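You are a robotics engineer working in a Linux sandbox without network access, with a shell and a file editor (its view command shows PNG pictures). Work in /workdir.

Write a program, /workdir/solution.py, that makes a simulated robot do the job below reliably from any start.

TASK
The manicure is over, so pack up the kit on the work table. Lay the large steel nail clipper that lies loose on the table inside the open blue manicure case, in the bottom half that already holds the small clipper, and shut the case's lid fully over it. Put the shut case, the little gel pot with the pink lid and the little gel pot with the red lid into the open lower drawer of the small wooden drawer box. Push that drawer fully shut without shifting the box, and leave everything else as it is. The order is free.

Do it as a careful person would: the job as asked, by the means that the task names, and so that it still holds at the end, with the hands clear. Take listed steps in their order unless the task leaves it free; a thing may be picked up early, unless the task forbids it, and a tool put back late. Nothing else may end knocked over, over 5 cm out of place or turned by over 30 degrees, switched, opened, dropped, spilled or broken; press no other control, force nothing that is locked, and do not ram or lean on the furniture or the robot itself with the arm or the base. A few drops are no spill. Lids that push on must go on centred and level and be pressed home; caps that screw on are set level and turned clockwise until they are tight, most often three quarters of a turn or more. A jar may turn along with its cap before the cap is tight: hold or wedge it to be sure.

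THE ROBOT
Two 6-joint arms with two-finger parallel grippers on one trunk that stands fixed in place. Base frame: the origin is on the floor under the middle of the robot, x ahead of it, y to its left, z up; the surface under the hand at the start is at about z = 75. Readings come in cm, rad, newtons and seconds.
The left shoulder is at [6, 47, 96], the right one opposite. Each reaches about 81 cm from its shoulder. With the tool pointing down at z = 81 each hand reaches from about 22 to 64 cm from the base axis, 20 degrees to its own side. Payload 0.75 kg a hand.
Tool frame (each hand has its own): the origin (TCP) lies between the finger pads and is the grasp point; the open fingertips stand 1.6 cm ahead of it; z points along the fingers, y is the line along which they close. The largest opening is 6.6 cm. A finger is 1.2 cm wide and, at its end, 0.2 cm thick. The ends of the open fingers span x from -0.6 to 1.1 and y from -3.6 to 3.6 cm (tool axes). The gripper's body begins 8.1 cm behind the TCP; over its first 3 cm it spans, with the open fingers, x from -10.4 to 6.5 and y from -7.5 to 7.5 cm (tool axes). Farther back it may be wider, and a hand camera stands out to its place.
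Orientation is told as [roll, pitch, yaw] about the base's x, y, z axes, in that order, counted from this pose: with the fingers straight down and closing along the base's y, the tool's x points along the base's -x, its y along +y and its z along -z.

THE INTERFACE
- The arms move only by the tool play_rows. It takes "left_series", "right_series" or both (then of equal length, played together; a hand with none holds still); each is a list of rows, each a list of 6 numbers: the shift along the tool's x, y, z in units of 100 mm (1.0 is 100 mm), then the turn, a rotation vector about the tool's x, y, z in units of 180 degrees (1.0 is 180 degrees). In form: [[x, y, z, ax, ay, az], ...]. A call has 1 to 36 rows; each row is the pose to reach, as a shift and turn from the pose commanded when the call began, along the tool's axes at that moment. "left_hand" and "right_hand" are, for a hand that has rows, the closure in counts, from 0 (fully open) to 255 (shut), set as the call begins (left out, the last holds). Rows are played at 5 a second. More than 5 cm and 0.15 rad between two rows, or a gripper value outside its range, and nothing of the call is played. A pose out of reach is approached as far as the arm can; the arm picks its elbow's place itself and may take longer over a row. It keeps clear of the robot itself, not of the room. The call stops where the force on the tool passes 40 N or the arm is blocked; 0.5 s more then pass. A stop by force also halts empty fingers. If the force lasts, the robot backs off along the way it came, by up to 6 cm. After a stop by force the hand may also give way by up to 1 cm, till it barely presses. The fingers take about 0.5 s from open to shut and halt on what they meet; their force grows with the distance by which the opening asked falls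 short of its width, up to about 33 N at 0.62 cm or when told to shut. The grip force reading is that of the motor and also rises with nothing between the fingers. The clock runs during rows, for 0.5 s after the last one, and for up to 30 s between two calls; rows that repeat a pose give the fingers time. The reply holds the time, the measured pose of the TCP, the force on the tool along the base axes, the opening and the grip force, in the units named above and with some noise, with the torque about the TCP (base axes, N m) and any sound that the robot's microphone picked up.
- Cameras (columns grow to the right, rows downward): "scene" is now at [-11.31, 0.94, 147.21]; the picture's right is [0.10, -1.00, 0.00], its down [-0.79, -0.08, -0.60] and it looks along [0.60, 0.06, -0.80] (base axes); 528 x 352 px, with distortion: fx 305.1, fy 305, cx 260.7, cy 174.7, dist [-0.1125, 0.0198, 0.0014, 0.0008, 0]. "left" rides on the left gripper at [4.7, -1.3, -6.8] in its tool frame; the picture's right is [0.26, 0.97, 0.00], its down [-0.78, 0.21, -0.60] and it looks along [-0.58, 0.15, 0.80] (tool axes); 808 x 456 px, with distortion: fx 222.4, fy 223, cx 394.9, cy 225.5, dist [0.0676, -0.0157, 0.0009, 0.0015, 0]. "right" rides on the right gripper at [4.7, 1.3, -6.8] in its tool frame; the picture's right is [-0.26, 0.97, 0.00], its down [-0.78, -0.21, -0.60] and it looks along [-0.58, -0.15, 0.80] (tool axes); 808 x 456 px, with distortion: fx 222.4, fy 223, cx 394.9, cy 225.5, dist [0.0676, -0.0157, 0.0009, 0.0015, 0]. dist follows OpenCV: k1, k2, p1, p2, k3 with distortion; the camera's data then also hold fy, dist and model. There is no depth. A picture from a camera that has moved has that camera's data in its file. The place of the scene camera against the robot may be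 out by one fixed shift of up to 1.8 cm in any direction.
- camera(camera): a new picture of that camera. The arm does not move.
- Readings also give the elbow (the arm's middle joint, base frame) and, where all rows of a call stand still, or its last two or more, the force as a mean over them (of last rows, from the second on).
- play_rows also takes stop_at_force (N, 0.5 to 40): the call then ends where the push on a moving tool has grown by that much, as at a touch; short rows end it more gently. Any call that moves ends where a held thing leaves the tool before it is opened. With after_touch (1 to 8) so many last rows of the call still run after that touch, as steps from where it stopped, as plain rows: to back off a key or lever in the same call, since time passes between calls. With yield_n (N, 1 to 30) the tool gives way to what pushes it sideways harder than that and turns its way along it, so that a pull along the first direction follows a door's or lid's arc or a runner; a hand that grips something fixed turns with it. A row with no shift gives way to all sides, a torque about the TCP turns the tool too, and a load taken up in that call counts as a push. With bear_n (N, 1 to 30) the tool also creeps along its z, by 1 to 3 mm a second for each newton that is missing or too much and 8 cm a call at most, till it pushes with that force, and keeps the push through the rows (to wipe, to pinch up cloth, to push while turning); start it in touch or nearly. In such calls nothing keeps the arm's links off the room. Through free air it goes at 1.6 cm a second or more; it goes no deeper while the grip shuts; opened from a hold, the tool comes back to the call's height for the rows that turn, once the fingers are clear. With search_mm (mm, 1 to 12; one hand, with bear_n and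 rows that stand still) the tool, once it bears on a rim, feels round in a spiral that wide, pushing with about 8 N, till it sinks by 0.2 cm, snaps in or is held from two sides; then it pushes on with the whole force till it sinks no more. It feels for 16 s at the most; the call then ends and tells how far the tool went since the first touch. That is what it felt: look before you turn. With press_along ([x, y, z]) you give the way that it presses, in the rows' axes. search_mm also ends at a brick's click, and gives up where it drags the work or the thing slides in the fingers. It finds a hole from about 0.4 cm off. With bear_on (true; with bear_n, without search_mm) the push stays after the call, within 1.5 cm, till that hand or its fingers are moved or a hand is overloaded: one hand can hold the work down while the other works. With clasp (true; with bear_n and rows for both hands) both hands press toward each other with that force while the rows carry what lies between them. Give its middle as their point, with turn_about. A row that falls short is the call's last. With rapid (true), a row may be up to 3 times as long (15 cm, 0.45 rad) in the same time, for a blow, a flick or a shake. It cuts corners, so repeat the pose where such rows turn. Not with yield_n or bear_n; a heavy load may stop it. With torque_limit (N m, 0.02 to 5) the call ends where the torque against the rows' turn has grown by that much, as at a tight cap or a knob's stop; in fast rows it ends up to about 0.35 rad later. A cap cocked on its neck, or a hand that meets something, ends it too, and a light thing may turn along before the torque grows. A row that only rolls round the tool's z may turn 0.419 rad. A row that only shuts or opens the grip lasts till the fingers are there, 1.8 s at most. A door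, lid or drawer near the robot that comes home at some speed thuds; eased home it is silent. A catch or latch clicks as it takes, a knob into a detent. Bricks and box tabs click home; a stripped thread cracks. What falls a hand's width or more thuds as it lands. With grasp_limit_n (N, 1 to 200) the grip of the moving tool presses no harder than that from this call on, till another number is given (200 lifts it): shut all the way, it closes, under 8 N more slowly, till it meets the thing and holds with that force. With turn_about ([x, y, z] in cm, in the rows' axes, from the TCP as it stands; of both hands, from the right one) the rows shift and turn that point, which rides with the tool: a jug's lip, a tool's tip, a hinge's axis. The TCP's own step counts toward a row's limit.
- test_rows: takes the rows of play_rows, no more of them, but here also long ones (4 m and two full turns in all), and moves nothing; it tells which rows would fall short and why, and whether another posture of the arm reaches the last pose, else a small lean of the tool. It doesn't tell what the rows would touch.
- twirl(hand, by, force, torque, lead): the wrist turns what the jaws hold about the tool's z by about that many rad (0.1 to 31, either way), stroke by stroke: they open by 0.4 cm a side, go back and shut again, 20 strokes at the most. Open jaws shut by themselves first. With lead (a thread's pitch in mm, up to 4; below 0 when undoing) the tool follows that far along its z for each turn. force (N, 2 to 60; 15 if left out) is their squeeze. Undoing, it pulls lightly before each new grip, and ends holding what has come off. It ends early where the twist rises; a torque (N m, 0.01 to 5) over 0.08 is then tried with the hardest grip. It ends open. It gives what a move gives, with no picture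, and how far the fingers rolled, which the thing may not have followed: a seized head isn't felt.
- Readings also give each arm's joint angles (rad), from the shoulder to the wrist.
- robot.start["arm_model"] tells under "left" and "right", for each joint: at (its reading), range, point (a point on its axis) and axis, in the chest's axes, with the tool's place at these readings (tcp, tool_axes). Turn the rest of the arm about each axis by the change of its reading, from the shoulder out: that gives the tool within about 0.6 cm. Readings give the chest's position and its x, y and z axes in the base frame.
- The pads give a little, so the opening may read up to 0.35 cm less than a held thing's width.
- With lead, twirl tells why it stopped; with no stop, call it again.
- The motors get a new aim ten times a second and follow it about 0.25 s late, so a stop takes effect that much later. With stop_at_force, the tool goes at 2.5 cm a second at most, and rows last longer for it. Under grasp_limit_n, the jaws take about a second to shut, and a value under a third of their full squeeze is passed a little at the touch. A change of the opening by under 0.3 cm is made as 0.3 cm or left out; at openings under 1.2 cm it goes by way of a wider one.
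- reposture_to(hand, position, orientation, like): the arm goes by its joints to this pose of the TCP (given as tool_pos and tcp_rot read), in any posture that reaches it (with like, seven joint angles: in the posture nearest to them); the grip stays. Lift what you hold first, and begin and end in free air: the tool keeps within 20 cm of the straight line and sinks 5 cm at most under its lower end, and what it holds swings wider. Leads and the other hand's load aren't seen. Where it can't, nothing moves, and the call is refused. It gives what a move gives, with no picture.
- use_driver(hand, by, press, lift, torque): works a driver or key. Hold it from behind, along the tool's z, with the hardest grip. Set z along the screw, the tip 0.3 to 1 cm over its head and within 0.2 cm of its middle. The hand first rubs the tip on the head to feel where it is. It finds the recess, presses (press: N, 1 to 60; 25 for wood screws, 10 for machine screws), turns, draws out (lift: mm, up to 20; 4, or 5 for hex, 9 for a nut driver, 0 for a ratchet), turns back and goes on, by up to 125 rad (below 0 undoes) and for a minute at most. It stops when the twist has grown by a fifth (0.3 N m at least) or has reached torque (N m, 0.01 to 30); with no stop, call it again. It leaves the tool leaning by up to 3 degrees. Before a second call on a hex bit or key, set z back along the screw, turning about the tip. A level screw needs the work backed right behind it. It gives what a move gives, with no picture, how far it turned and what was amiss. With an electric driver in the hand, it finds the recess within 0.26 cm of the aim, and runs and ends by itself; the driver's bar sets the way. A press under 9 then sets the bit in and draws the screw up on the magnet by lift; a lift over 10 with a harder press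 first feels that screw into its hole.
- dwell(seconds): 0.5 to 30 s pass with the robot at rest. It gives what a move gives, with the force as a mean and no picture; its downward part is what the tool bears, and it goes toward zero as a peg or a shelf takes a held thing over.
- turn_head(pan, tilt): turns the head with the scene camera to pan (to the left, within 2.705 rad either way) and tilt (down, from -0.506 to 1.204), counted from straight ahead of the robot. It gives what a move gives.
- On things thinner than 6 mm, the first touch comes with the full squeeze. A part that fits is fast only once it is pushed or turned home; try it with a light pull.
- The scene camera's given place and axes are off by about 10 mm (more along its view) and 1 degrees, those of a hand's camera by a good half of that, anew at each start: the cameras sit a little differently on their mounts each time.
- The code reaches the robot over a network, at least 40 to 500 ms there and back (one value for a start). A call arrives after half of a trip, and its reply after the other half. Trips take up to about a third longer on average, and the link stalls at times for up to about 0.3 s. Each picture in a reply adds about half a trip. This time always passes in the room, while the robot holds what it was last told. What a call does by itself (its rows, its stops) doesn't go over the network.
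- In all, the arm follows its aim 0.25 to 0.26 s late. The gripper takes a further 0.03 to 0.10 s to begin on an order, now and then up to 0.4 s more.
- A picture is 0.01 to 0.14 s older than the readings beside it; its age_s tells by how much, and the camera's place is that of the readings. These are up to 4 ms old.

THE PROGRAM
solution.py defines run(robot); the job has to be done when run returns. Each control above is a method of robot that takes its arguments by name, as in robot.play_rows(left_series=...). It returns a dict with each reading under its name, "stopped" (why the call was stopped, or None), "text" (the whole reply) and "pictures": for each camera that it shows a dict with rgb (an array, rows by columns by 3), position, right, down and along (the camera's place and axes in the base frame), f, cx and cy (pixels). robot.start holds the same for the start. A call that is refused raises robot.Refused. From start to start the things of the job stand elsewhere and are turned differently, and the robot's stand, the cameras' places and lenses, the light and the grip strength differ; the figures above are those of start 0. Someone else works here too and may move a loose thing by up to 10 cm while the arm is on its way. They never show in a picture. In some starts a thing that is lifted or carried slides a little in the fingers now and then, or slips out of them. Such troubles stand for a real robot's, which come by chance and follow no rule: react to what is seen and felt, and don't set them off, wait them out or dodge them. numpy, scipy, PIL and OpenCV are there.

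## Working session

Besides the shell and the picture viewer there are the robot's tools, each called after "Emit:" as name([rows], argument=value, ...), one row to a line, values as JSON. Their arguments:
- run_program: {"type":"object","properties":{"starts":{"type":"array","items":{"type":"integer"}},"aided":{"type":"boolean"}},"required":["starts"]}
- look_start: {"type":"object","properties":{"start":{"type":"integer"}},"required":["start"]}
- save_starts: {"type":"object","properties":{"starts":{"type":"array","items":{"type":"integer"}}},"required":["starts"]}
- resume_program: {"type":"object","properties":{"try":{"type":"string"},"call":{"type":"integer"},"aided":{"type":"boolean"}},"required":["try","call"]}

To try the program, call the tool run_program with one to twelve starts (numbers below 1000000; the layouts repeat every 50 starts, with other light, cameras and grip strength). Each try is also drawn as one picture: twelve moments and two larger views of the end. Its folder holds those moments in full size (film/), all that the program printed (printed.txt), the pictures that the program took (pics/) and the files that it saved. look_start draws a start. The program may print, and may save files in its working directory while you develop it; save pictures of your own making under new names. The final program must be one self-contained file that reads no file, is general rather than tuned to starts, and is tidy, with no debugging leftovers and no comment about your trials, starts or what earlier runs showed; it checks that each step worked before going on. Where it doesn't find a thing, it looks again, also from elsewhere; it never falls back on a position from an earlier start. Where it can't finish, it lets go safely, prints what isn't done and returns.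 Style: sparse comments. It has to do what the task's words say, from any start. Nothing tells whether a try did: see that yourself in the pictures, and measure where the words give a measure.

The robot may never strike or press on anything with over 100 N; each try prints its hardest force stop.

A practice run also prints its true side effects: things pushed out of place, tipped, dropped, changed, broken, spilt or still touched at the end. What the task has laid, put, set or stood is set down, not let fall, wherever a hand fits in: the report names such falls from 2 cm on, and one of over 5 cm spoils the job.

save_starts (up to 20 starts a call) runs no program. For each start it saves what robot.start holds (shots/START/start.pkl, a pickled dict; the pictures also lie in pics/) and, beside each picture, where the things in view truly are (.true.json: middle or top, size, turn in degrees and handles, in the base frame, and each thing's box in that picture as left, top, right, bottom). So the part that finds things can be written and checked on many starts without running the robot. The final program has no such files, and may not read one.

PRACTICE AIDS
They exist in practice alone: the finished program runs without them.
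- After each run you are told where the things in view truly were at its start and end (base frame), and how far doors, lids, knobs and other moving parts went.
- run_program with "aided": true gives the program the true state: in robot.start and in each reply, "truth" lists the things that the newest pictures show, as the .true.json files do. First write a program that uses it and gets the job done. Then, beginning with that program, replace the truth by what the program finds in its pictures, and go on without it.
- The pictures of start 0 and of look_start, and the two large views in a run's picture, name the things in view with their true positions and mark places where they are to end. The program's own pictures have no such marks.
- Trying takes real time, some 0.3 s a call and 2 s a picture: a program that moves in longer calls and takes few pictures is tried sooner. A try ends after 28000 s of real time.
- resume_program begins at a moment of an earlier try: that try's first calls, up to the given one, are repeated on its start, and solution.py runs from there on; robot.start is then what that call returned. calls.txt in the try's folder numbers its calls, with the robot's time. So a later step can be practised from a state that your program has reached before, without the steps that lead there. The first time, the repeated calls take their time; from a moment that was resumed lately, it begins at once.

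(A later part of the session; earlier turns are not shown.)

```bash
cd /workdir/dev; cat src/85_stow.py
```

```text
CASE_SPOT = np.array([-6.6, -4.3, 0.0])
POT_SPOTS = np.array([[-5.0, 5.0, 0.0], [-10.0, 4.0, 0.0]])
TILTS = np.array([-38, -25, -10, 0, 15, 35, 50]) * DEG


class Stowage:
    """Carries the shut case and the pots into the drawer."""

    def __init__(self, room, search, left, right):
        self.room, self.search, self.left, self.right = room, search, left, right
        self.too_far, self.case_set_down = False, False
        self.pot_places, self.pot_fell = [], False

    def case_spot(self, yaw):
        drawer = self.room.drawer
        return Case(drawer.world(CASE_SPOT)[:2], drawer.yaw + yaw, 0.0, 0.0, FLOOR)

    def stowing_grips(self):
        """The left hand's grips on the case that suit the drawer, each with its fault and the case's turn there."""
        room = self.room
        solids = room.solids(without=(room.case,))
        options = [least((room.fault(self.left, self.case_spot(yaw).place(grip), MAX_OPENING, solids), grip, yaw)
                         for yaw in FLIPS) for grip in CASE_GRIPS]
        return [option for option in options if option[0] < least(options)[0] + 2.0]

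    def best_grip(self, arm, case, grips, solids):
        return least((fault + self.room.fault(arm, case.place(grip), MAX_OPENING, solids), grip, *rest)
                     for fault, grip, *rest in grips)

    def advance_case(self):
        """Bring the case a step nearer to its place. True once it lies in the drawer."""
        room, grips = self.room, self.stowing_grips()

        def stretch():
            return self.best_grip(self.left, room.case, grips, room.solids(without=(room.case,)))[0] - least(grips)[0]

        arm, other = (self.left, self.right) if room.drawer.holds(room.case.xy) or stretch() < 1.5 else (self.right, self.left)
        self.search.park(other)
        case = self.search.case(arm)
        if not case.is_shut():
            raise Lost("the case has sprung open")
        if room.drawer.holds(case.xy):
            if self.case_set_down or stretch() > 3.0:
                return True
            if arm is self.left:
                self.stow(case, grips)
        elif arm is self.left:
            self.too_far = stretch() > 2.2
            if not self.too_far:
                self.stow(case, grips)
        elif self.too_far or stretch() > 1.5:
            self.hand_over(case, grips)
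        return False

    def stow(self, case, grips):
        room, arm = self.room, self.left
        _, grip, yaw = self.best_grip(arm, case, grips, room.solids(without=(case,)))
        tip, R = self.case_spot(yaw).place(grip)
        if not any(self.search.into_drawer(arm, (tip + 11.0 * UP - 2.0 * heading(room.drawer.yaw), R))):
            raise Trouble("the drawer cannot be made out")
        self.take_case(arm, grip)
        self.set_case(arm, self.case_spot(yaw), 7.5)
        self.case_set_down = True

    def plan_handover(self, case, stowing):
        """Cost, the right hand's grip, and a place for the case where the left hand can take it."""
        room, arm = self.room, self.right
        solids = room.solids(without=(case,))
        grips = [(room.fault(arm, case.place(g), MAX_OPENING, solids) + 0.5 * tilt_of(g[1]), g) for g in CASE_GRIPS]
        grips = [option for option in grips if option[0] < least(grips)[0] + 0.8]
        best = (np.inf, None, None)
        for xy in sorted(grid(np.arange(24, 52, 2), np.arange(-16, 10, 2)), key=lambda xy: np.linalg.norm(xy - case.xy)):
            if max(np.linalg.norm(xy - a.shoulder[:2]) for a in (self.left, arm)) > 70 or room.drawer.holds(xy):
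                continue
            for yaw in np.arange(0, np.pi, np.pi / 8):
                spot = Case(xy, yaw, 0.0, 0.0)
                outline = spot.world(SHELL[::4])
                gap = room.gap(outline, solids)
                if gap < 2.5 or outline[:, 0].min() < room.edge + 1.5:
                    continue
                cost = excess(4.0, gap, 1.5) + 0.02 * np.linalg.norm(xy - case.xy)
                if cost + least(grips)[0] + least(stowing)[0] < best[0]:
                    cost += self.best_grip(self.left, spot, stowing, solids)[0]
                    for turned in (spot, replace(spot, yaw=yaw + np.pi)) * int(cost + least(grips)[0] < best[0]):
                        fault, grip = self.best_grip(arm, turned, grips, solids)
                        best = least([best, (cost + fault, grip, turned)])
        return best

    def hand_over(self, case, stowing):
        _, grip, spot = self.plan_handover(case, stowing)
        if spot is None:
            raise Lost("there is no place to hand the case over")
        self.take_case(self.right, grip)
        self.set_case(self.right, spot, 2.5)

    def set_case(self, arm, spot, rise):
        try:
            self.room.travel(arm, raised(spot.place(arm.load.grip), rise), height=TABLE + 2.0)
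            self.lower(arm, spot.place(self.refresh_grip(arm)), rise - 0.5)
        except Trouble:
            self.note_case(arm.load.origin if arm.holds() else arm.pose(), arm.load.grip)
            raise
        self.note_case(arm.pose(), arm.load.grip)
        release(arm, MAX_OPENING)

    def note_case(self, pose, grip):
        """Remember the case where a hand at this pose leaves it."""
        frame = pose[1] @ grip[1].T
        xy = (pose[0] - frame @ grip[0])[:2]
        self.room.case = Case(xy, np.arctan2(frame[1, 0], frame[0, 0]), 0.0, 0.0, self.room.floor(xy))

    def take_case(self, arm, grip):
        room, case = self.room, self.room.case
        room.travel(arm, raised(case.place(grip), 5.5), opening=MAX_OPENING, without=(case,))
        for height, radius in ((2.7, 2.5), (2.7, 0.0)):
            view = arm.look()
            seen, fix = find_shut_case(view, case, radius, case.floor) if radius else fit_shut_case(view, case)
            if seen.score < 0.6 or abs(wrap(seen.yaw - case.yaw)) > 0.5 or np.linalg.norm(seen.xy - case.xy) > 3.0:
                raise Trouble("the case is not where it was")
            arm.learn(view, fix)
            room.case = case = seen
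            arm.settle(raised(case.place(grip), height), within=(0.4, 0.12, 0.6))
        pose = case.place(grip)
        arm.move(pose, step=0.5)
        if (arm.miss(pose) > (0.9, 0.6, 0.6)).any():
            raise Trouble("the fingers did not get past the case")
        if not 5.4 < arm.grip(0.0) < 6.4:
            raise Trouble("the case was missed")
        tip, R = arm.pose()
        arm.load = Load((case.local(tip) * [1, 0, 1], grip[1]), SHUT_BLOCK, arm.opening(), (tip, R))
        room.case = None

    def refresh_grip(self, arm):
        """See how the case now sits between the fingers."""
        (place, axes), view = arm.load.grip, arm.look()
        tip, R = view.tip_pose()
        view = view.shifted(vec_of(axes @ R.T), np.zeros(3))
        view.load, view.spread = None, np.array([0.03, 0.15, 0.6])
        origin = view.tip_pose()[0] - place
        case, fix = fit_shut_case(view, Case(origin[:2], 0.0, 0.0, 0.0, origin[2] - 1.0))
        if case.score > 0.5:
            tip, R = view.fixed(fix).tip_pose()
            arm.load.grip = case.local(tip), case.axes().T @ R
        return arm.load.grip

    def lower(self, arm, pose, rise):
        arm.move(raised(pose, rise), step=1.5)
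        arm.settle(raised(pose, rise), within=(0.4, 0.4, 0.8))
        if arm.touch_down(pose) > 1.4:
            raise Trouble("the load does not get down to its place")

    def pot_spot(self, local):
        return Pot(self.room.drawer.world(local)[:2], FLOOR)

    def plan_pot(self, pot):
        """Fault, the hand's tilt, its yaw for taking the pot, the place in the drawer and its yaw there."""
        room, arm = self.room, self.left
        solids, yaws = room.solids(without=(pot,)), np.arange(12) * np.pi / 6
        rim = POT_RADIUS * np.array([heading(a) for a in yaws])

        def crowding(local):
            gap = room.gap(at(self.pot_spot(local).xy, FLOOR + 1) + rim, solids)
            return excess(1.1, gap, 0.3) + np.min(0.6 * np.linalg.norm(local - POT_SPOTS, axis=1) + [0, 0.4])

        places = []
        for cost, p in sorted(((crowding(p), p) for p in grid(np.arange(-11, -3), np.arange(-8, 9), [0])), key=lambda o: o[0]):
            if len(places) < 6 and all(np.linalg.norm(p - other) > 1.2 for _, other in places):
                places.append((cost, p))
        options = []
        for tilt in np.array([-30, -20, -10, 0, 10, 20, 30]) * DEG:
            put = least((cost + room.fault(arm, self.pot_spot(p).held(yaw, tilt), 4.6, solids), p, yaw)
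                        for cost, p in places for yaw in yaws)
            pick = least((room.fault(arm, pot.held(yaw, tilt), pot.jaw(), solids, 2.4) + 0.1 * abs(wrap(yaw - put[2])), yaw)
                         for yaw in yaws)
            options.append((pick[0] + put[0] + 0.3 * abs(tilt), tilt, pick[1], *put[1:]))
        return least(options)

    def advance_pots(self):
        """Put one more pot into the drawer, or stand up one that has fallen. True once two stand in it."""
        room, arm = self.room, self.left
        inside = self.search.pots_inside(arm, 2 if self.pot_fell else min(2, len(self.pot_places)))
        inside += [pot for pot in room.stowed_pots if pot.tipped and all(np.linalg.norm(pot.xy - p.xy) > 2.4 for p in inside)]
        strays = [pot for pot in inside if self.is_stray(pot)]
        room.stowed_pots = [pot for pot in inside if pot not in strays]
        if len(room.stowed_pots) >= 2:
            if any(pot.tipped for pot in room.stowed_pots):
                print("Not done: standing up a pot that lies in the drawer where the fingers do not fit round it.")
            return True
        room.pots = strays + [pot for pot in room.pots if not room.drawer.holds(pot.xy)]
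        try:
            pot = strays[0] if strays else self.search.pot(arm)
        except Lost:
            if self.pot_fell and len(self.pot_places) < 2:
                raise
            finished, self.pot_fell = self.pot_fell, True
            return finished
        try:
            self.right_pot(pot) if pot.tipped else self.stow_pot(pot)
        except Trouble:
            if arm.load is not None:
                self.pot_fell |= not arm.holds()
                room.pots.insert(0, Pot((arm.load.origin if arm.holds() else arm.pose())[0][:2]))
            raise
        return False

    def is_stray(self, pot):
        """Whether a pot has fallen into the drawer, rather than been set down, and the hand can get at it."""
        placed = any(np.linalg.norm(self.room.drawer.local(pot.centre()) - p) < 2.0 for p in self.pot_places)
        if not pot.tipped and (placed or not self.pot_fell):
            return False
        return least(self.pot_grips(pot, self.room.solids(without=(*self.room.pots, *self.room.stowed_pots))))[0] < 3.0

    def pot_grips(self, pot, solids):
        """Faults, yaws and tilts of the grips that are easy, or else of the least hard ones."""
        grips = [(self.room.fault(self.left, pot.held(*grip), pot.jaw(), solids), *grip) for grip in pot.grips(TILTS)]
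        return [grip for grip in grips if grip[0] < max(3.0, least(grips)[0] + 0.3)]

    def take_pot(self, pot, yaw, tilt):
        room, arm = self.room, self.left
        room.travel(arm, raised(pot.held(yaw, tilt), 5.0), opening=MAX_OPENING, without=(pot,))
        seen = self.search.sight_pot(arm, arm.look(), pot, 2.0)
        if seen is None or seen.tipped != pot.tipped or abs(wrap(seen.yaw - pot.yaw)) > 0.5:
            raise Trouble("the pot is not where it was")
        pose = seen.held(yaw + seen.yaw - pot.yaw, tilt)
        arm.move(raised(pose, 2.5), step=1.2, opening=pot.jaw())
        arm.settle(raised(pose, 2.5), within=(0.2, 0.3, 0.6))
        arm.move(pose, step=0.6)
        if not 3.1 < arm.grip(0.0) < 4.2:
            raise Trouble("the pot was missed")
        grip = (pose[0] - seen.centre()) @ seen.axes(), seen.axes().T @ pose[1]
        arm.load = Load(grip, POT_BLOCK, arm.opening(), arm.pose())
        room.pots.remove(seen)

    def stow_pot(self, pot):
        room, arm = self.room, self.left
        _, tilt, pick_yaw, place, put_yaw = self.plan_pot(pot)
        self.take_pot(pot, pick_yaw, tilt)
        room.travel(arm, raised(self.pot_spot(place + [-3, 0, 0]).held(put_yaw, tilt), 7.5))
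        self.search.sight_drawer(arm, arm.look(), 1.2)
        self.lower(arm, self.pot_spot(place).held(put_yaw, tilt), 7.0)
        self.pot_places.append(at(place, FLOOR + POT_HEIGHT / 2))
        release(arm, 4.7)

    def plan_righting(self, pot):
        """The hand's yaw and tilt for taking a fallen pot, and free ground and axes for setting it down nearer to upright."""
        room, arm = self.room, self.left
        solids, yaws = room.solids(without=(pot,)), np.arange(12) * np.pi / 6

        def unfitness(xy):
            gap = min(room.gap(at(xy, TABLE + 1)[None], solids), 2 * (xy[0] - room.edge))
            return excess(8.0, gap, 1.5) + arm.strain(Pot(xy).held(arm.bearing(xy), 0.0)) + 0.05 * np.linalg.norm(xy - pot.xy)

        ground = room.drawer.world(grid(np.arange(-31, -6, 3), np.arange(-27, 28, 3), [0]))[:, :2]
        places = sorted((xy for xy in ground if not room.drawer.holds(xy)), key=unfitness)[:8]
        puts = [least((unfitness(xy) + room.fault(arm, Pot(xy).held(yaw, tilt), 4.7, solids), xy, pointing(yaw, tilt))
                      for xy in places for yaw in yaws) for tilt in TILTS]
        options, grips = [], self.pot_grips(pot, solids)
        if least(grips)[0] > 6:
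            raise Lost("a fallen pot lies where the fingers do not fit round it")
        for fault, yaw, tilt in grips:
            for cost, xy, R in puts:
                tipped = np.arccos(np.clip((R @ pointing(yaw, tilt).T @ pot.axes())[2, 2], -1, 1))
                teeters = 42 * DEG < tipped < 75 * DEG or 108 * DEG < tipped < 150 * DEG
                options.append((fault + cost + 3 * tipped + 6 * teeters, yaw, tilt, xy, R))
        return least(options)[1:]

    def right_pot(self, pot):
        room, arm = self.room, self.left
        yaw, tilt, xy, R = self.plan_righting(pot)
        self.take_pot(pot, yaw, tilt)
        tip, axes = arm.load.grip
        lid = R @ axes[2]
        left = Pot(xy, TABLE, 0.0, np.arccos(np.clip(lid[2], -1, 1)), np.arctan2(lid[1], lid[0]))
        pose = left.centre() + R @ (tip @ axes), R
        room.travel(arm, raised(pose, 3.0), height=TABLE + 4.0)
        self.lower(arm, pose, 2.5)
        room.pots.insert(0, Pot(xy))
        release(arm, 4.7)
```

```bash
cd /workdir/dev; cat src/70_search.py src/55_drawer.py
```

```text
PARKED = {"left": (np.array([28.0, 38.0, 97.0]), DOWN), "right": (np.array([30.0, -42.0, 97.0]), DOWN)}
OUTLOOKS = {"left": [(42, 15), (32, 33), (30, 0), (46, 36), (30, 16)],
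            "right": [(38, -22), (32, -38), (48, -34), (46, -10), (30, -8), (30, -22)]}


class Search:
    """Finds things: hints from wide views, then a close look by the hand that is to take them."""

    def __init__(self, robot, room, arms):
        self.robot, self.room, self.arms = robot, room, arms

    def park(self, arm):
        if np.linalg.norm(arm.pose()[0] - PARKED[arm.side][0]) > 3:
            self.room.travel(arm, PARKED[arm.side], opening=None if arm.load else MAX_OPENING)

    def scene(self):
        for arm in self.arms:
            self.park(arm)
        return View(self.robot.camera(camera="scene")["pictures"]["scene"])

    def wide_views(self, arm):
        """Views with the part of the table that each is good for."""
        yield self.scene(), TABLE_LOW, TABLE_HIGH
        for xy in np.array(OUTLOOKS[arm.side], float):
            fault, pose = self.room.overlook(arm, xy, distance=22.0)
            if fault < 5:
                self.room.travel(arm, pose, opening=MAX_OPENING)
                yield arm.look(), np.maximum(xy - 20, TABLE_LOW), xy + 20
        yield self.scene(), TABLE_LOW, TABLE_HIGH

    def closely(self, arm, name, known, hints, sight):
        """Look at the known place and then at each hint, till sight makes the thing out."""
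        guesses, views, tried = list(known), self.wide_views(arm), []

        def visits(guess):
            return sum(np.linalg.norm(guess.xy - xy) < 3 for xy in tried)

        while len(tried) < 12:
            if not guesses:
                wide = next(views, None)
                if wide is None:
                    break
                guesses = list(hints(*wide))
                continue
            guess = guesses.pop(0)
            yaw = guess.yaw + visits(guess) * 0.9 if isinstance(guess, Case) else arm.bearing(guess.xy) + visits(guess) * 1.5
            fault, pose = self.room.overlook(arm, guess.xy, yaw)
            if visits(guess) > 2 or fault > 20 or not self.room.is_open_ground(guess.xy):
                continue
            tried.append(guess.xy)
            self.room.travel(arm, pose, opening=MAX_OPENING)
            view = arm.look()
            thing = sight(arm, view, guess)
            if thing is not None:
                return thing
            guesses = [hint for hint in hints(view, guess.xy - 14, guess.xy + 14) if visits(hint) < 2][:1] + guesses
        raise Lost(f"{name} is not to be found within the {arm.side} hand's reach")

    def case_hints(self, view, low, high):
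        patches = find_dark_patches(view, low, high)
        if self.room.case is not None and self.room.case.is_shut():
            cases = [find_shut_case(view, Case(xy, yaw), 3, self.room.floor(xy))[0] for xy, yaw in patches]
            cases = [replace(c, yaw=self.room.case.yaw + wrap(c.yaw - self.room.case.yaw, np.pi)) for c in cases]
        else:
            cases = [find_open_case(view, xy, 5)[0] for xy, _ in patches]
        return sorted((c for c in cases if c.score > 0.2), key=lambda c: -c.score)[:3]

    def sight_case(self, arm, view, guess, radius=5.0):
        """The case in a close view, open or shut. Keeps the corrected view for a look inside."""
        case, fix = refind_open_case(view, guess, radius)
        if case.score < 0.5:
            case, fix = find_shut_case(view, guess, radius, self.room.floor(guess.xy))
            if case.score < 0.6:
                return None
        arm.learn(view, fix)
        self.room.case, self.view = case, view.fixed(fix)
        return case

    def case(self, arm):
        known = [self.room.case] if self.room.case is not None else []
        return self.closely(arm, "the case", known, self.case_hints, self.sight_case)

    def loose_clippers(self, view, low, high):
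        """Candidates on open ground; the scene camera is too coarse to rule out those that seem to lie in the case."""
        found = [c for c in find_clippers(view, low, high) if self.room.is_open_ground(c.xy) and c.xy[1] < self.room.drawer.xy[1]]
        for clipper in found:
            clipper.score *= 1.0 if not self.room.case.covers(clipper.xy) else 0.25 * (view.tool is None)
        return sorted((c for c in found if c.score > 0.15), key=lambda c: -c.score)[:3]

    def sight_clipper(self, arm, view, guess, radius=6.0):
        for clipper in self.loose_clippers(view, guess.xy - radius, guess.xy + radius):
            if clipper.score > 0.6:
                self.room.clipper = clipper
                return clipper
        return None

    def clipper(self, arm):
        xy = self.room.case.xy
        nearby = [c for c in self.loose_clippers(self.view, xy - 12, xy + 12) if c.score > 0.6]
        known = [self.room.clipper] if self.room.clipper is not None else []
        return self.closely(arm, "the large clipper", (nearby + known)[:2], self.loose_clippers, self.sight_clipper)

    def loose_pots(self, view, low, high):
        return [pot for pot in find_pots(view, low, high)
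                if pot.score > 0.2 and not self.room.drawer.holds(pot.xy) and self.room.is_open_ground(pot.xy)]

    def sight_pot(self, arm, view, guess, radius=6.0):
        low, high = guess.xy - radius, guess.xy + radius
        pots = self.loose_pots(view, low, high) if guess.floor == TABLE else find_pots(view, low, high, FLOOR)
        pots = [pot for pot in pots if pot.score > 0.35]
        if not pots:
            return None
        pot = min(pots, key=lambda p: np.linalg.norm(p.xy - guess.xy))
        self.room.pots = [pot] + [p for p in self.room.pots if p is not guess and np.linalg.norm(p.xy - pot.xy) > 2.5]
        return pot

    def pot(self, arm):
        def hints(view, low, high):
            self.room.pots = self.loose_pots(view, low, high)
            return list(self.room.pots)

        return self.closely(arm, "a gel pot", self.room.pots[:1], hints, self.sight_pot)

    def sight_drawer(self, arm, view, radius=4.0):
        drawer, fix = refit_drawer(view, self.room.drawer, radius)
        if drawer.score < 0.45:
            return None
        arm.learn(view, fix)
        self.room.place_drawer(drawer)
        return view.fixed(fix)

    def into_drawer(self, arm, first=None):
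        """Corrected views of the drawer's inside, from one place after another."""
        drawer = self.room.drawer
        poses = [self.room.overlook(arm, drawer.world([x, y, 0])[:2], drawer.yaw + turn, 16.0)[1]
                 for x, y, turn in ((-8, 0, 0.0), (-11, -2, 0.0), (-7, 2, 0.7))]
        for pose in [first] * (first is not None) + poses:
            self.room.travel(arm, pose, opening=MAX_OPENING)
            view = self.sight_drawer(arm, arm.look())
            if view is not None:
                yield view

    def drawer(self, arm):
        for view, low, high in self.wide_views(arm):
            for self.room.drawer in find_drawers(view, low, high)[:1]:
                if any(self.into_drawer(arm)):
                    return
        raise Lost("the open drawer is not to be found")

    def pots_inside(self, arm, expected):
        """The pots in the drawer. With fewer upright than expected, it looks from more places and for fallen ones."""
        room, pots = self.room, []
        for view in self.into_drawer(arm):
            case = fit_shut_case(view, room.case)[0]
            room.case = case if case.score > 0.5 else room.case
            for pot in find_pots(view, room.drawer.xy - 16, room.drawer.xy + [4, 16], FLOOR):
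                known = any(np.linalg.norm(pot.xy - p.xy) < 2.4 for p in pots) or (pot.tipped and room.case.covers(pot.xy))
                if pot.score > 0.3 and room.drawer.holds(pot.xy) and not known:
                    pots.append(pot)
            upright = [pot for pot in pots if not pot.tipped]
            if len(upright) >= expected:
                return upright
        return pots
HALF_BOX, HALF_INSIDE, HALF_WALLS, PANEL, TRAVEL = 13.5, 10.8, 11.25, 0.8, 14.0
PANEL_FOOT, FLOOR, WALL_TOP, PANEL_TOP, LINTEL, SEAM, BOX_TOP = (TABLE + h for h in (0.6, 1.6, 5.9, 6.7, 7.1, 13.35, 14.2))
PER_EDGE = 16


def along_edges(ends):
    """Points and directions on the edges between pairs of corners."""
    ends = np.array(ends, float)
    points = ends[:, :1] + (ends[:, 1:] - ends[:, :1]) * np.linspace(0.05, 0.95, PER_EDGE)[:, None]
    return points.reshape(-1, 3), np.repeat(unit(ends[:, 1] - ends[:, 0]), PER_EDGE, axis=0)


@dataclass(eq=False)
class Drawer:
    """Its frame lies under the middle of the box's front, with x into the box."""
    xy: np.ndarray
    yaw: float = 0.0
    out: float = TRAVEL
    score: float = 0.0

    def world(self, points):
        return np.asarray(points) @ rot_z(self.yaw).T + at(self.xy, 0.0)

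    def local(self, points):
        return (points - at(self.xy, 0.0)) @ rot_z(self.yaw)

    def holds(self, xy):
        x, y, _ = self.local(at(xy, 0.0))
        return PANEL - self.out < x < 3.5 and abs(y) < HALF_INSIDE

    def blocks(self):
        """Low and high corners of the box, the panel, the two side walls and the floor."""
        f = -self.out
        return np.array([[[0, -HALF_BOX, LINTEL], [19, HALF_BOX, BOX_TOP]],
                         [[f, -HALF_BOX, PANEL_FOOT], [f + PANEL, HALF_BOX, PANEL_TOP]],
                         [[f + PANEL, HALF_INSIDE, FLOOR], [3.4, HALF_WALLS, WALL_TOP]],
                         [[f + PANEL, -HALF_WALLS, FLOOR], [3.4, -HALF_INSIDE, WALL_TOP]],
                         [[f + PANEL, -HALF_WALLS, FLOOR - 0.4], [3.4, HALF_WALLS, FLOOR]]])

    def solid(self):
        below_lintel = [[[0, -HALF_BOX, TABLE], [19, HALF_BOX, LINTEL]]]
        return Solid(at(self.xy, 0.0), self.yaw, np.vstack([self.blocks()[:4], below_lintel]))

    def edges(self):
        """Points on its edges and their directions; the pale inside lies right of the first five."""
        f, i, w, b = -self.out, PANEL - self.out, HALF_WALLS, HALF_BOX
        ends = [([i, w, WALL_TOP], [0, w, WALL_TOP]), ([0, -w, WALL_TOP], [i, -w, WALL_TOP]), ([0, 9, LINTEL], [0, -9, LINTEL]),
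                ([i, -10, PANEL_TOP], [i, 10, PANEL_TOP]), ([i, -10, FLOOR], [i, 10, FLOOR]),
                ([f, -b, PANEL_TOP], [f, b, PANEL_TOP]), ([0, -b, BOX_TOP], [0, b, BOX_TOP])]
        for side in (1, -1):
            ends += [([i, side * HALF_INSIDE, z], [0, side * HALF_INSIDE, z]) for z in (WALL_TOP, FLOOR)]
            ends += [([f, side * b, TABLE + 1], [f, side * b, PANEL_TOP]), ([0, side * b, LINTEL], [0, side * b, BOX_TOP])]
        return along_edges(ends)

    def front_edges(self):
        """The same round the fronts of the nearly shut drawers: four edges of the upper one, then four of the lower."""
        f, b, top = -self.out, HALF_BOX, PANEL_TOP + 0.25
        return along_edges([([0, 11, LINTEL], [0, -11, LINTEL]), ([0, -b, SEAM], [0, b, SEAM]),
                            ([0, b, SEAM], [0, b, LINTEL]), ([0, -b, LINTEL], [0, -b, SEAM]),
                            ([f + PANEL, -10, top], [f + PANEL, 10, top]), ([f, b, PANEL_FOOT], [f, -b, PANEL_FOOT]),
                            ([f, b, PANEL_TOP], [f, b, PANEL_FOOT]), ([f, -b, PANEL_FOOT], [f, -b, PANEL_TOP])])

    def pale_border(self, eye):
        x, y, _ = self.local(eye)
        ahead = x < PANEL - self.out
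        return np.repeat([y < HALF_WALLS + 1, y > -HALF_WALLS - 1, x < -1, ahead, not ahead] + [False] * 10, PER_EDGE)


def hue_image(view, rgb=None):
    """Zero for the table's wood, above it toward yellow and below it toward red and pink."""
    def hue(c):
        return (c[..., 1] - c[..., 2]) / np.maximum(c[..., 0] - c[..., 2], 6)
    return hue(view.smooth if rgb is None else rgb) - hue(view.table_colour())


def shifted_onto_pale(view, drawer, pale, radius):
    """The place within radius at which the drawer's border best encloses pale wood."""
    local, tangents = drawer.edges()
    use = drawer.pale_border(view.t) & view.shows(drawer.world(local), 0.3)
    shifts = np.mgrid[-radius:radius + 0.01:0.4, -radius:radius + 0.01:0.4, 0:1].reshape(3, -1).T
    inward = np.cross(tangents[use], UP)
    inner, outer = (view.project(drawer.world(local[use] + k * inward) + shifts[:, None]) for k in (0.6, -0.4))
    contrast = np.clip(sample(pale, inner) - sample(pale, outer), -0.2, 0.3).sum(1) - 0.02 * (shifts ** 2).sum(1)
    return drawer.xy + shifts[contrast.argmax(), :2]


def fit_drawer(view, guess, radius, out_spread):
    """Refine the drawer: roughly by the border of its pale inside, then by all of its edges."""
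    pale = np.clip(hue_image(view), -0.12, 0.2) * 3
    light = np.log(view.smooth[..., 1] + 8)
    start = np.r_[shifted_onto_pale(view, guess, pale, radius), guess.yaw, guess.out, 0, 0, 0]
    spread = np.r_[5, 5, 0.3, out_spread, view.spread]
    x = start.copy()
    for reach, rough in ((1.0, True), (0.6, True), (0.45, False), (0.3, False), (0.2, False)):
        drawer, seen = Drawer(x[:2], *x[2:4]), view.fixed(x[4:])
        local, tangents = drawer.edges()
        use = seen.shows(drawer.world(local), 0.25) & ~behind_blocks(local, drawer.local(seen.t), drawer.blocks())
        if rough:
            use &= drawer.pale_border(seen.t)
        if use.sum() < 16:
            return replace(guess, score=0.0), np.zeros(3)
        points = drawer.world(local[use])
        uv, normals = seen.normals(points, tangents[use] @ rot_z(drawer.yaw).T)
        scale = seen.scale(points)
        offset, size = find_steps(pale if rough else light, uv, -normals, np.ceil(reach * np.median(scale)), rough)
        noise, firmness = (0.5 + 0.08 * scale, 8) if rough else (0.3 + 0.03 * scale, 3)

        def pixels(x):
            trial = Drawer(x[:2], *x[2:4])
            return view.fixed(x[4:]).project(trial.world(trial.edges()[0][use]))

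        x, good = align(pixels, x, start, spread / firmness, uv, -normals, offset, (size - 0.03) / 0.08, noise)
    return Drawer(x[:2], *x[2:4], score=good / (use.sum() + 20)), x[4:]


def refit_drawer(view, known, radius):
    """The same, asking whether the drawer has slid only where the fit is poor."""
    fit = fit_drawer(view, known, radius, 0.15)
    if fit[0].score > 0.6:
        return fit
    others = [fit_drawer(view, replace(known, out=known.out + slid), radius, 0.5) for slid in (0.7, 1.4, -0.7, -1.4, -2.1, -2.8)]
    other = max(others, key=lambda option: option[0].score - 0.03 * abs(option[0].out - known.out))
    return other if other[0].score > fit[0].score + 0.12 else fit


FRONT_EDGE = np.repeat(np.arange(8), PER_EDGE)
BESIDE_GAP = np.isin(FRONT_EDGE, [0, 1, 4])


def fit_front(view, guess):
    """Measure the nearly shut drawer: first the upper panel's place, then how far the lower one stands out."""
    light = np.log(view.smooth[..., 1] + 8)
    images = light, np.log(view.smooth[..., 0] + 8) - light
    spread = np.array([5, 5, 0.3, 1, 0.05, 0.05, 0.5])

    def strength(seen, drawer, use, shifts, width):
        local, tangents = drawer.front_edges()
        use = use & seen.shows(drawer.world(local), 1.0)
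        points = drawer.world(local[use])
        normals, uv = seen.normals(points, tangents[use] @ rot_z(drawer.yaw).T)[1], seen.project(points + shifts[:, None])
        bright, red = (sample(image, uv + width * normals) - sample(image, uv - width * normals) for image in images)
        return np.where(BESIDE_GAP[use], np.clip(bright, -0.3, 0.7), np.clip(red, -0.25, 0.25)).sum(1)

    def refine(x, part, reaches):
        start = np.r_[x[:4], 0, 0, 0]
        for reach in reaches:
            drawer, seen = Drawer(x[:2], *x[2:4]), view.fixed(x[4:])
            local, tangents = drawer.front_edges()
            use = part & seen.shows(drawer.world(local), 0.4)
            if use.sum() < PER_EDGE:
                return x, 0.0
            points = drawer.world(local[use])
            (uv, normals), scale = seen.normals(points, tangents[use] @ rot_z(drawer.yaw).T), seen.scale(points)
            steps = [find_steps(image, uv, normals, np.ceil(reach * np.median(scale))) for image in images]
            offset, size = np.where(BESIDE_GAP[use], *steps)

            def pixels(x):
                trial = Drawer(x[:2], *x[2:4])
                return view.fixed(x[4:]).project(trial.world(trial.front_edges()[0][use]))

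            x, good = align(pixels, x, start, spread / 3, uv, normals, offset, (size - 0.03) / 0.08, 0.3 + 0.03 * scale)
        return x, good / (use.sum() + 20)

    shifts, options, starts = grid(np.arange(-3.0, 3.01, 0.15), np.arange(-4.0, 4.01, 0.2), np.arange(-1.2, 1.21, 0.4)), [], []
    for yaw in guess.yaw + np.arange(-7, 8) * DEG:
        match = strength(view, replace(guess, yaw=yaw), np.isin(FRONT_EDGE, [0, 2, 3]), shifts, 3)
        options += [(match[i], np.r_[guess.xy + shifts[i, :2], yaw, 0, 0, 0, -shifts[i, 2]]) for i in np.argsort(-match)[:12]]
    for _, x in sorted(options, key=lambda option: -option[0]):
        if len(starts) < 5 and all((np.abs(x - other)[:3] > (0.5, 0.5, 1.5 * DEG)).any() for other in starts):
            starts.append(x)
    box = max((refine(x, FRONT_EDGE < 4, (0.6, 0.4, 0.3)) for x in starts), key=lambda option: option[1])[0]
    options, level = [], view.fixed(box[4:])
    for outs, part, reaches in (([0.0], FRONT_EDGE != 4, (0.6, 0.45, 0.3, 0.2, 0.15)),
                                (np.arange(0, 0.85, 0.1), FRONT_EDGE != 4, (0.3, 0.2, 0.15)),
                                (np.arange(1, 6, 0.1), FRONT_EDGE >= 0, (0.3, 0.2, 0.15))):
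        out = max(outs, key=lambda out: strength(level, Drawer(box[:2], box[2], out), part, np.zeros((1, 3)), 1.5)[0])
        x, score = refine(np.r_[box[:3], out, box[4:]], part, reaches)
        options.append(Drawer(x[:2], *x[2:4], score=score))
    return max(options, key=lambda drawer: drawer.score)


def find_drawers(view, low, high):
    top = TopView(view, low, high, PANEL_TOP, 0.3)
    hue = hue_image(view, cv2.GaussianBlur(top.rgb, (0, 0), 1.5))
    pale = (hue > 0.06) & (hue < 0.35) & (warmth(top.rgb) > 0.12) & top.valid
    found = []
    for blob in top.blobs(cv2.morphologyEx(pale.astype(np.uint8), cv2.MORPH_OPEN, top.kernel(2.0)), 120, 420):
        centre, sides, angle = cv2.minAreaRect(top.points[blob][:, :2].astype(np.float32))
        yaw = wrap(angle * DEG + (np.pi / 2 if sides[0] > sides[1] else 0), np.pi)
        found.append(refit_drawer(view, Drawer(np.array(centre) + heading(yaw)[:2] * min(sides) / 2, yaw), 2.4)[0])
    return sorted(found, key=lambda d: -d.score)
```

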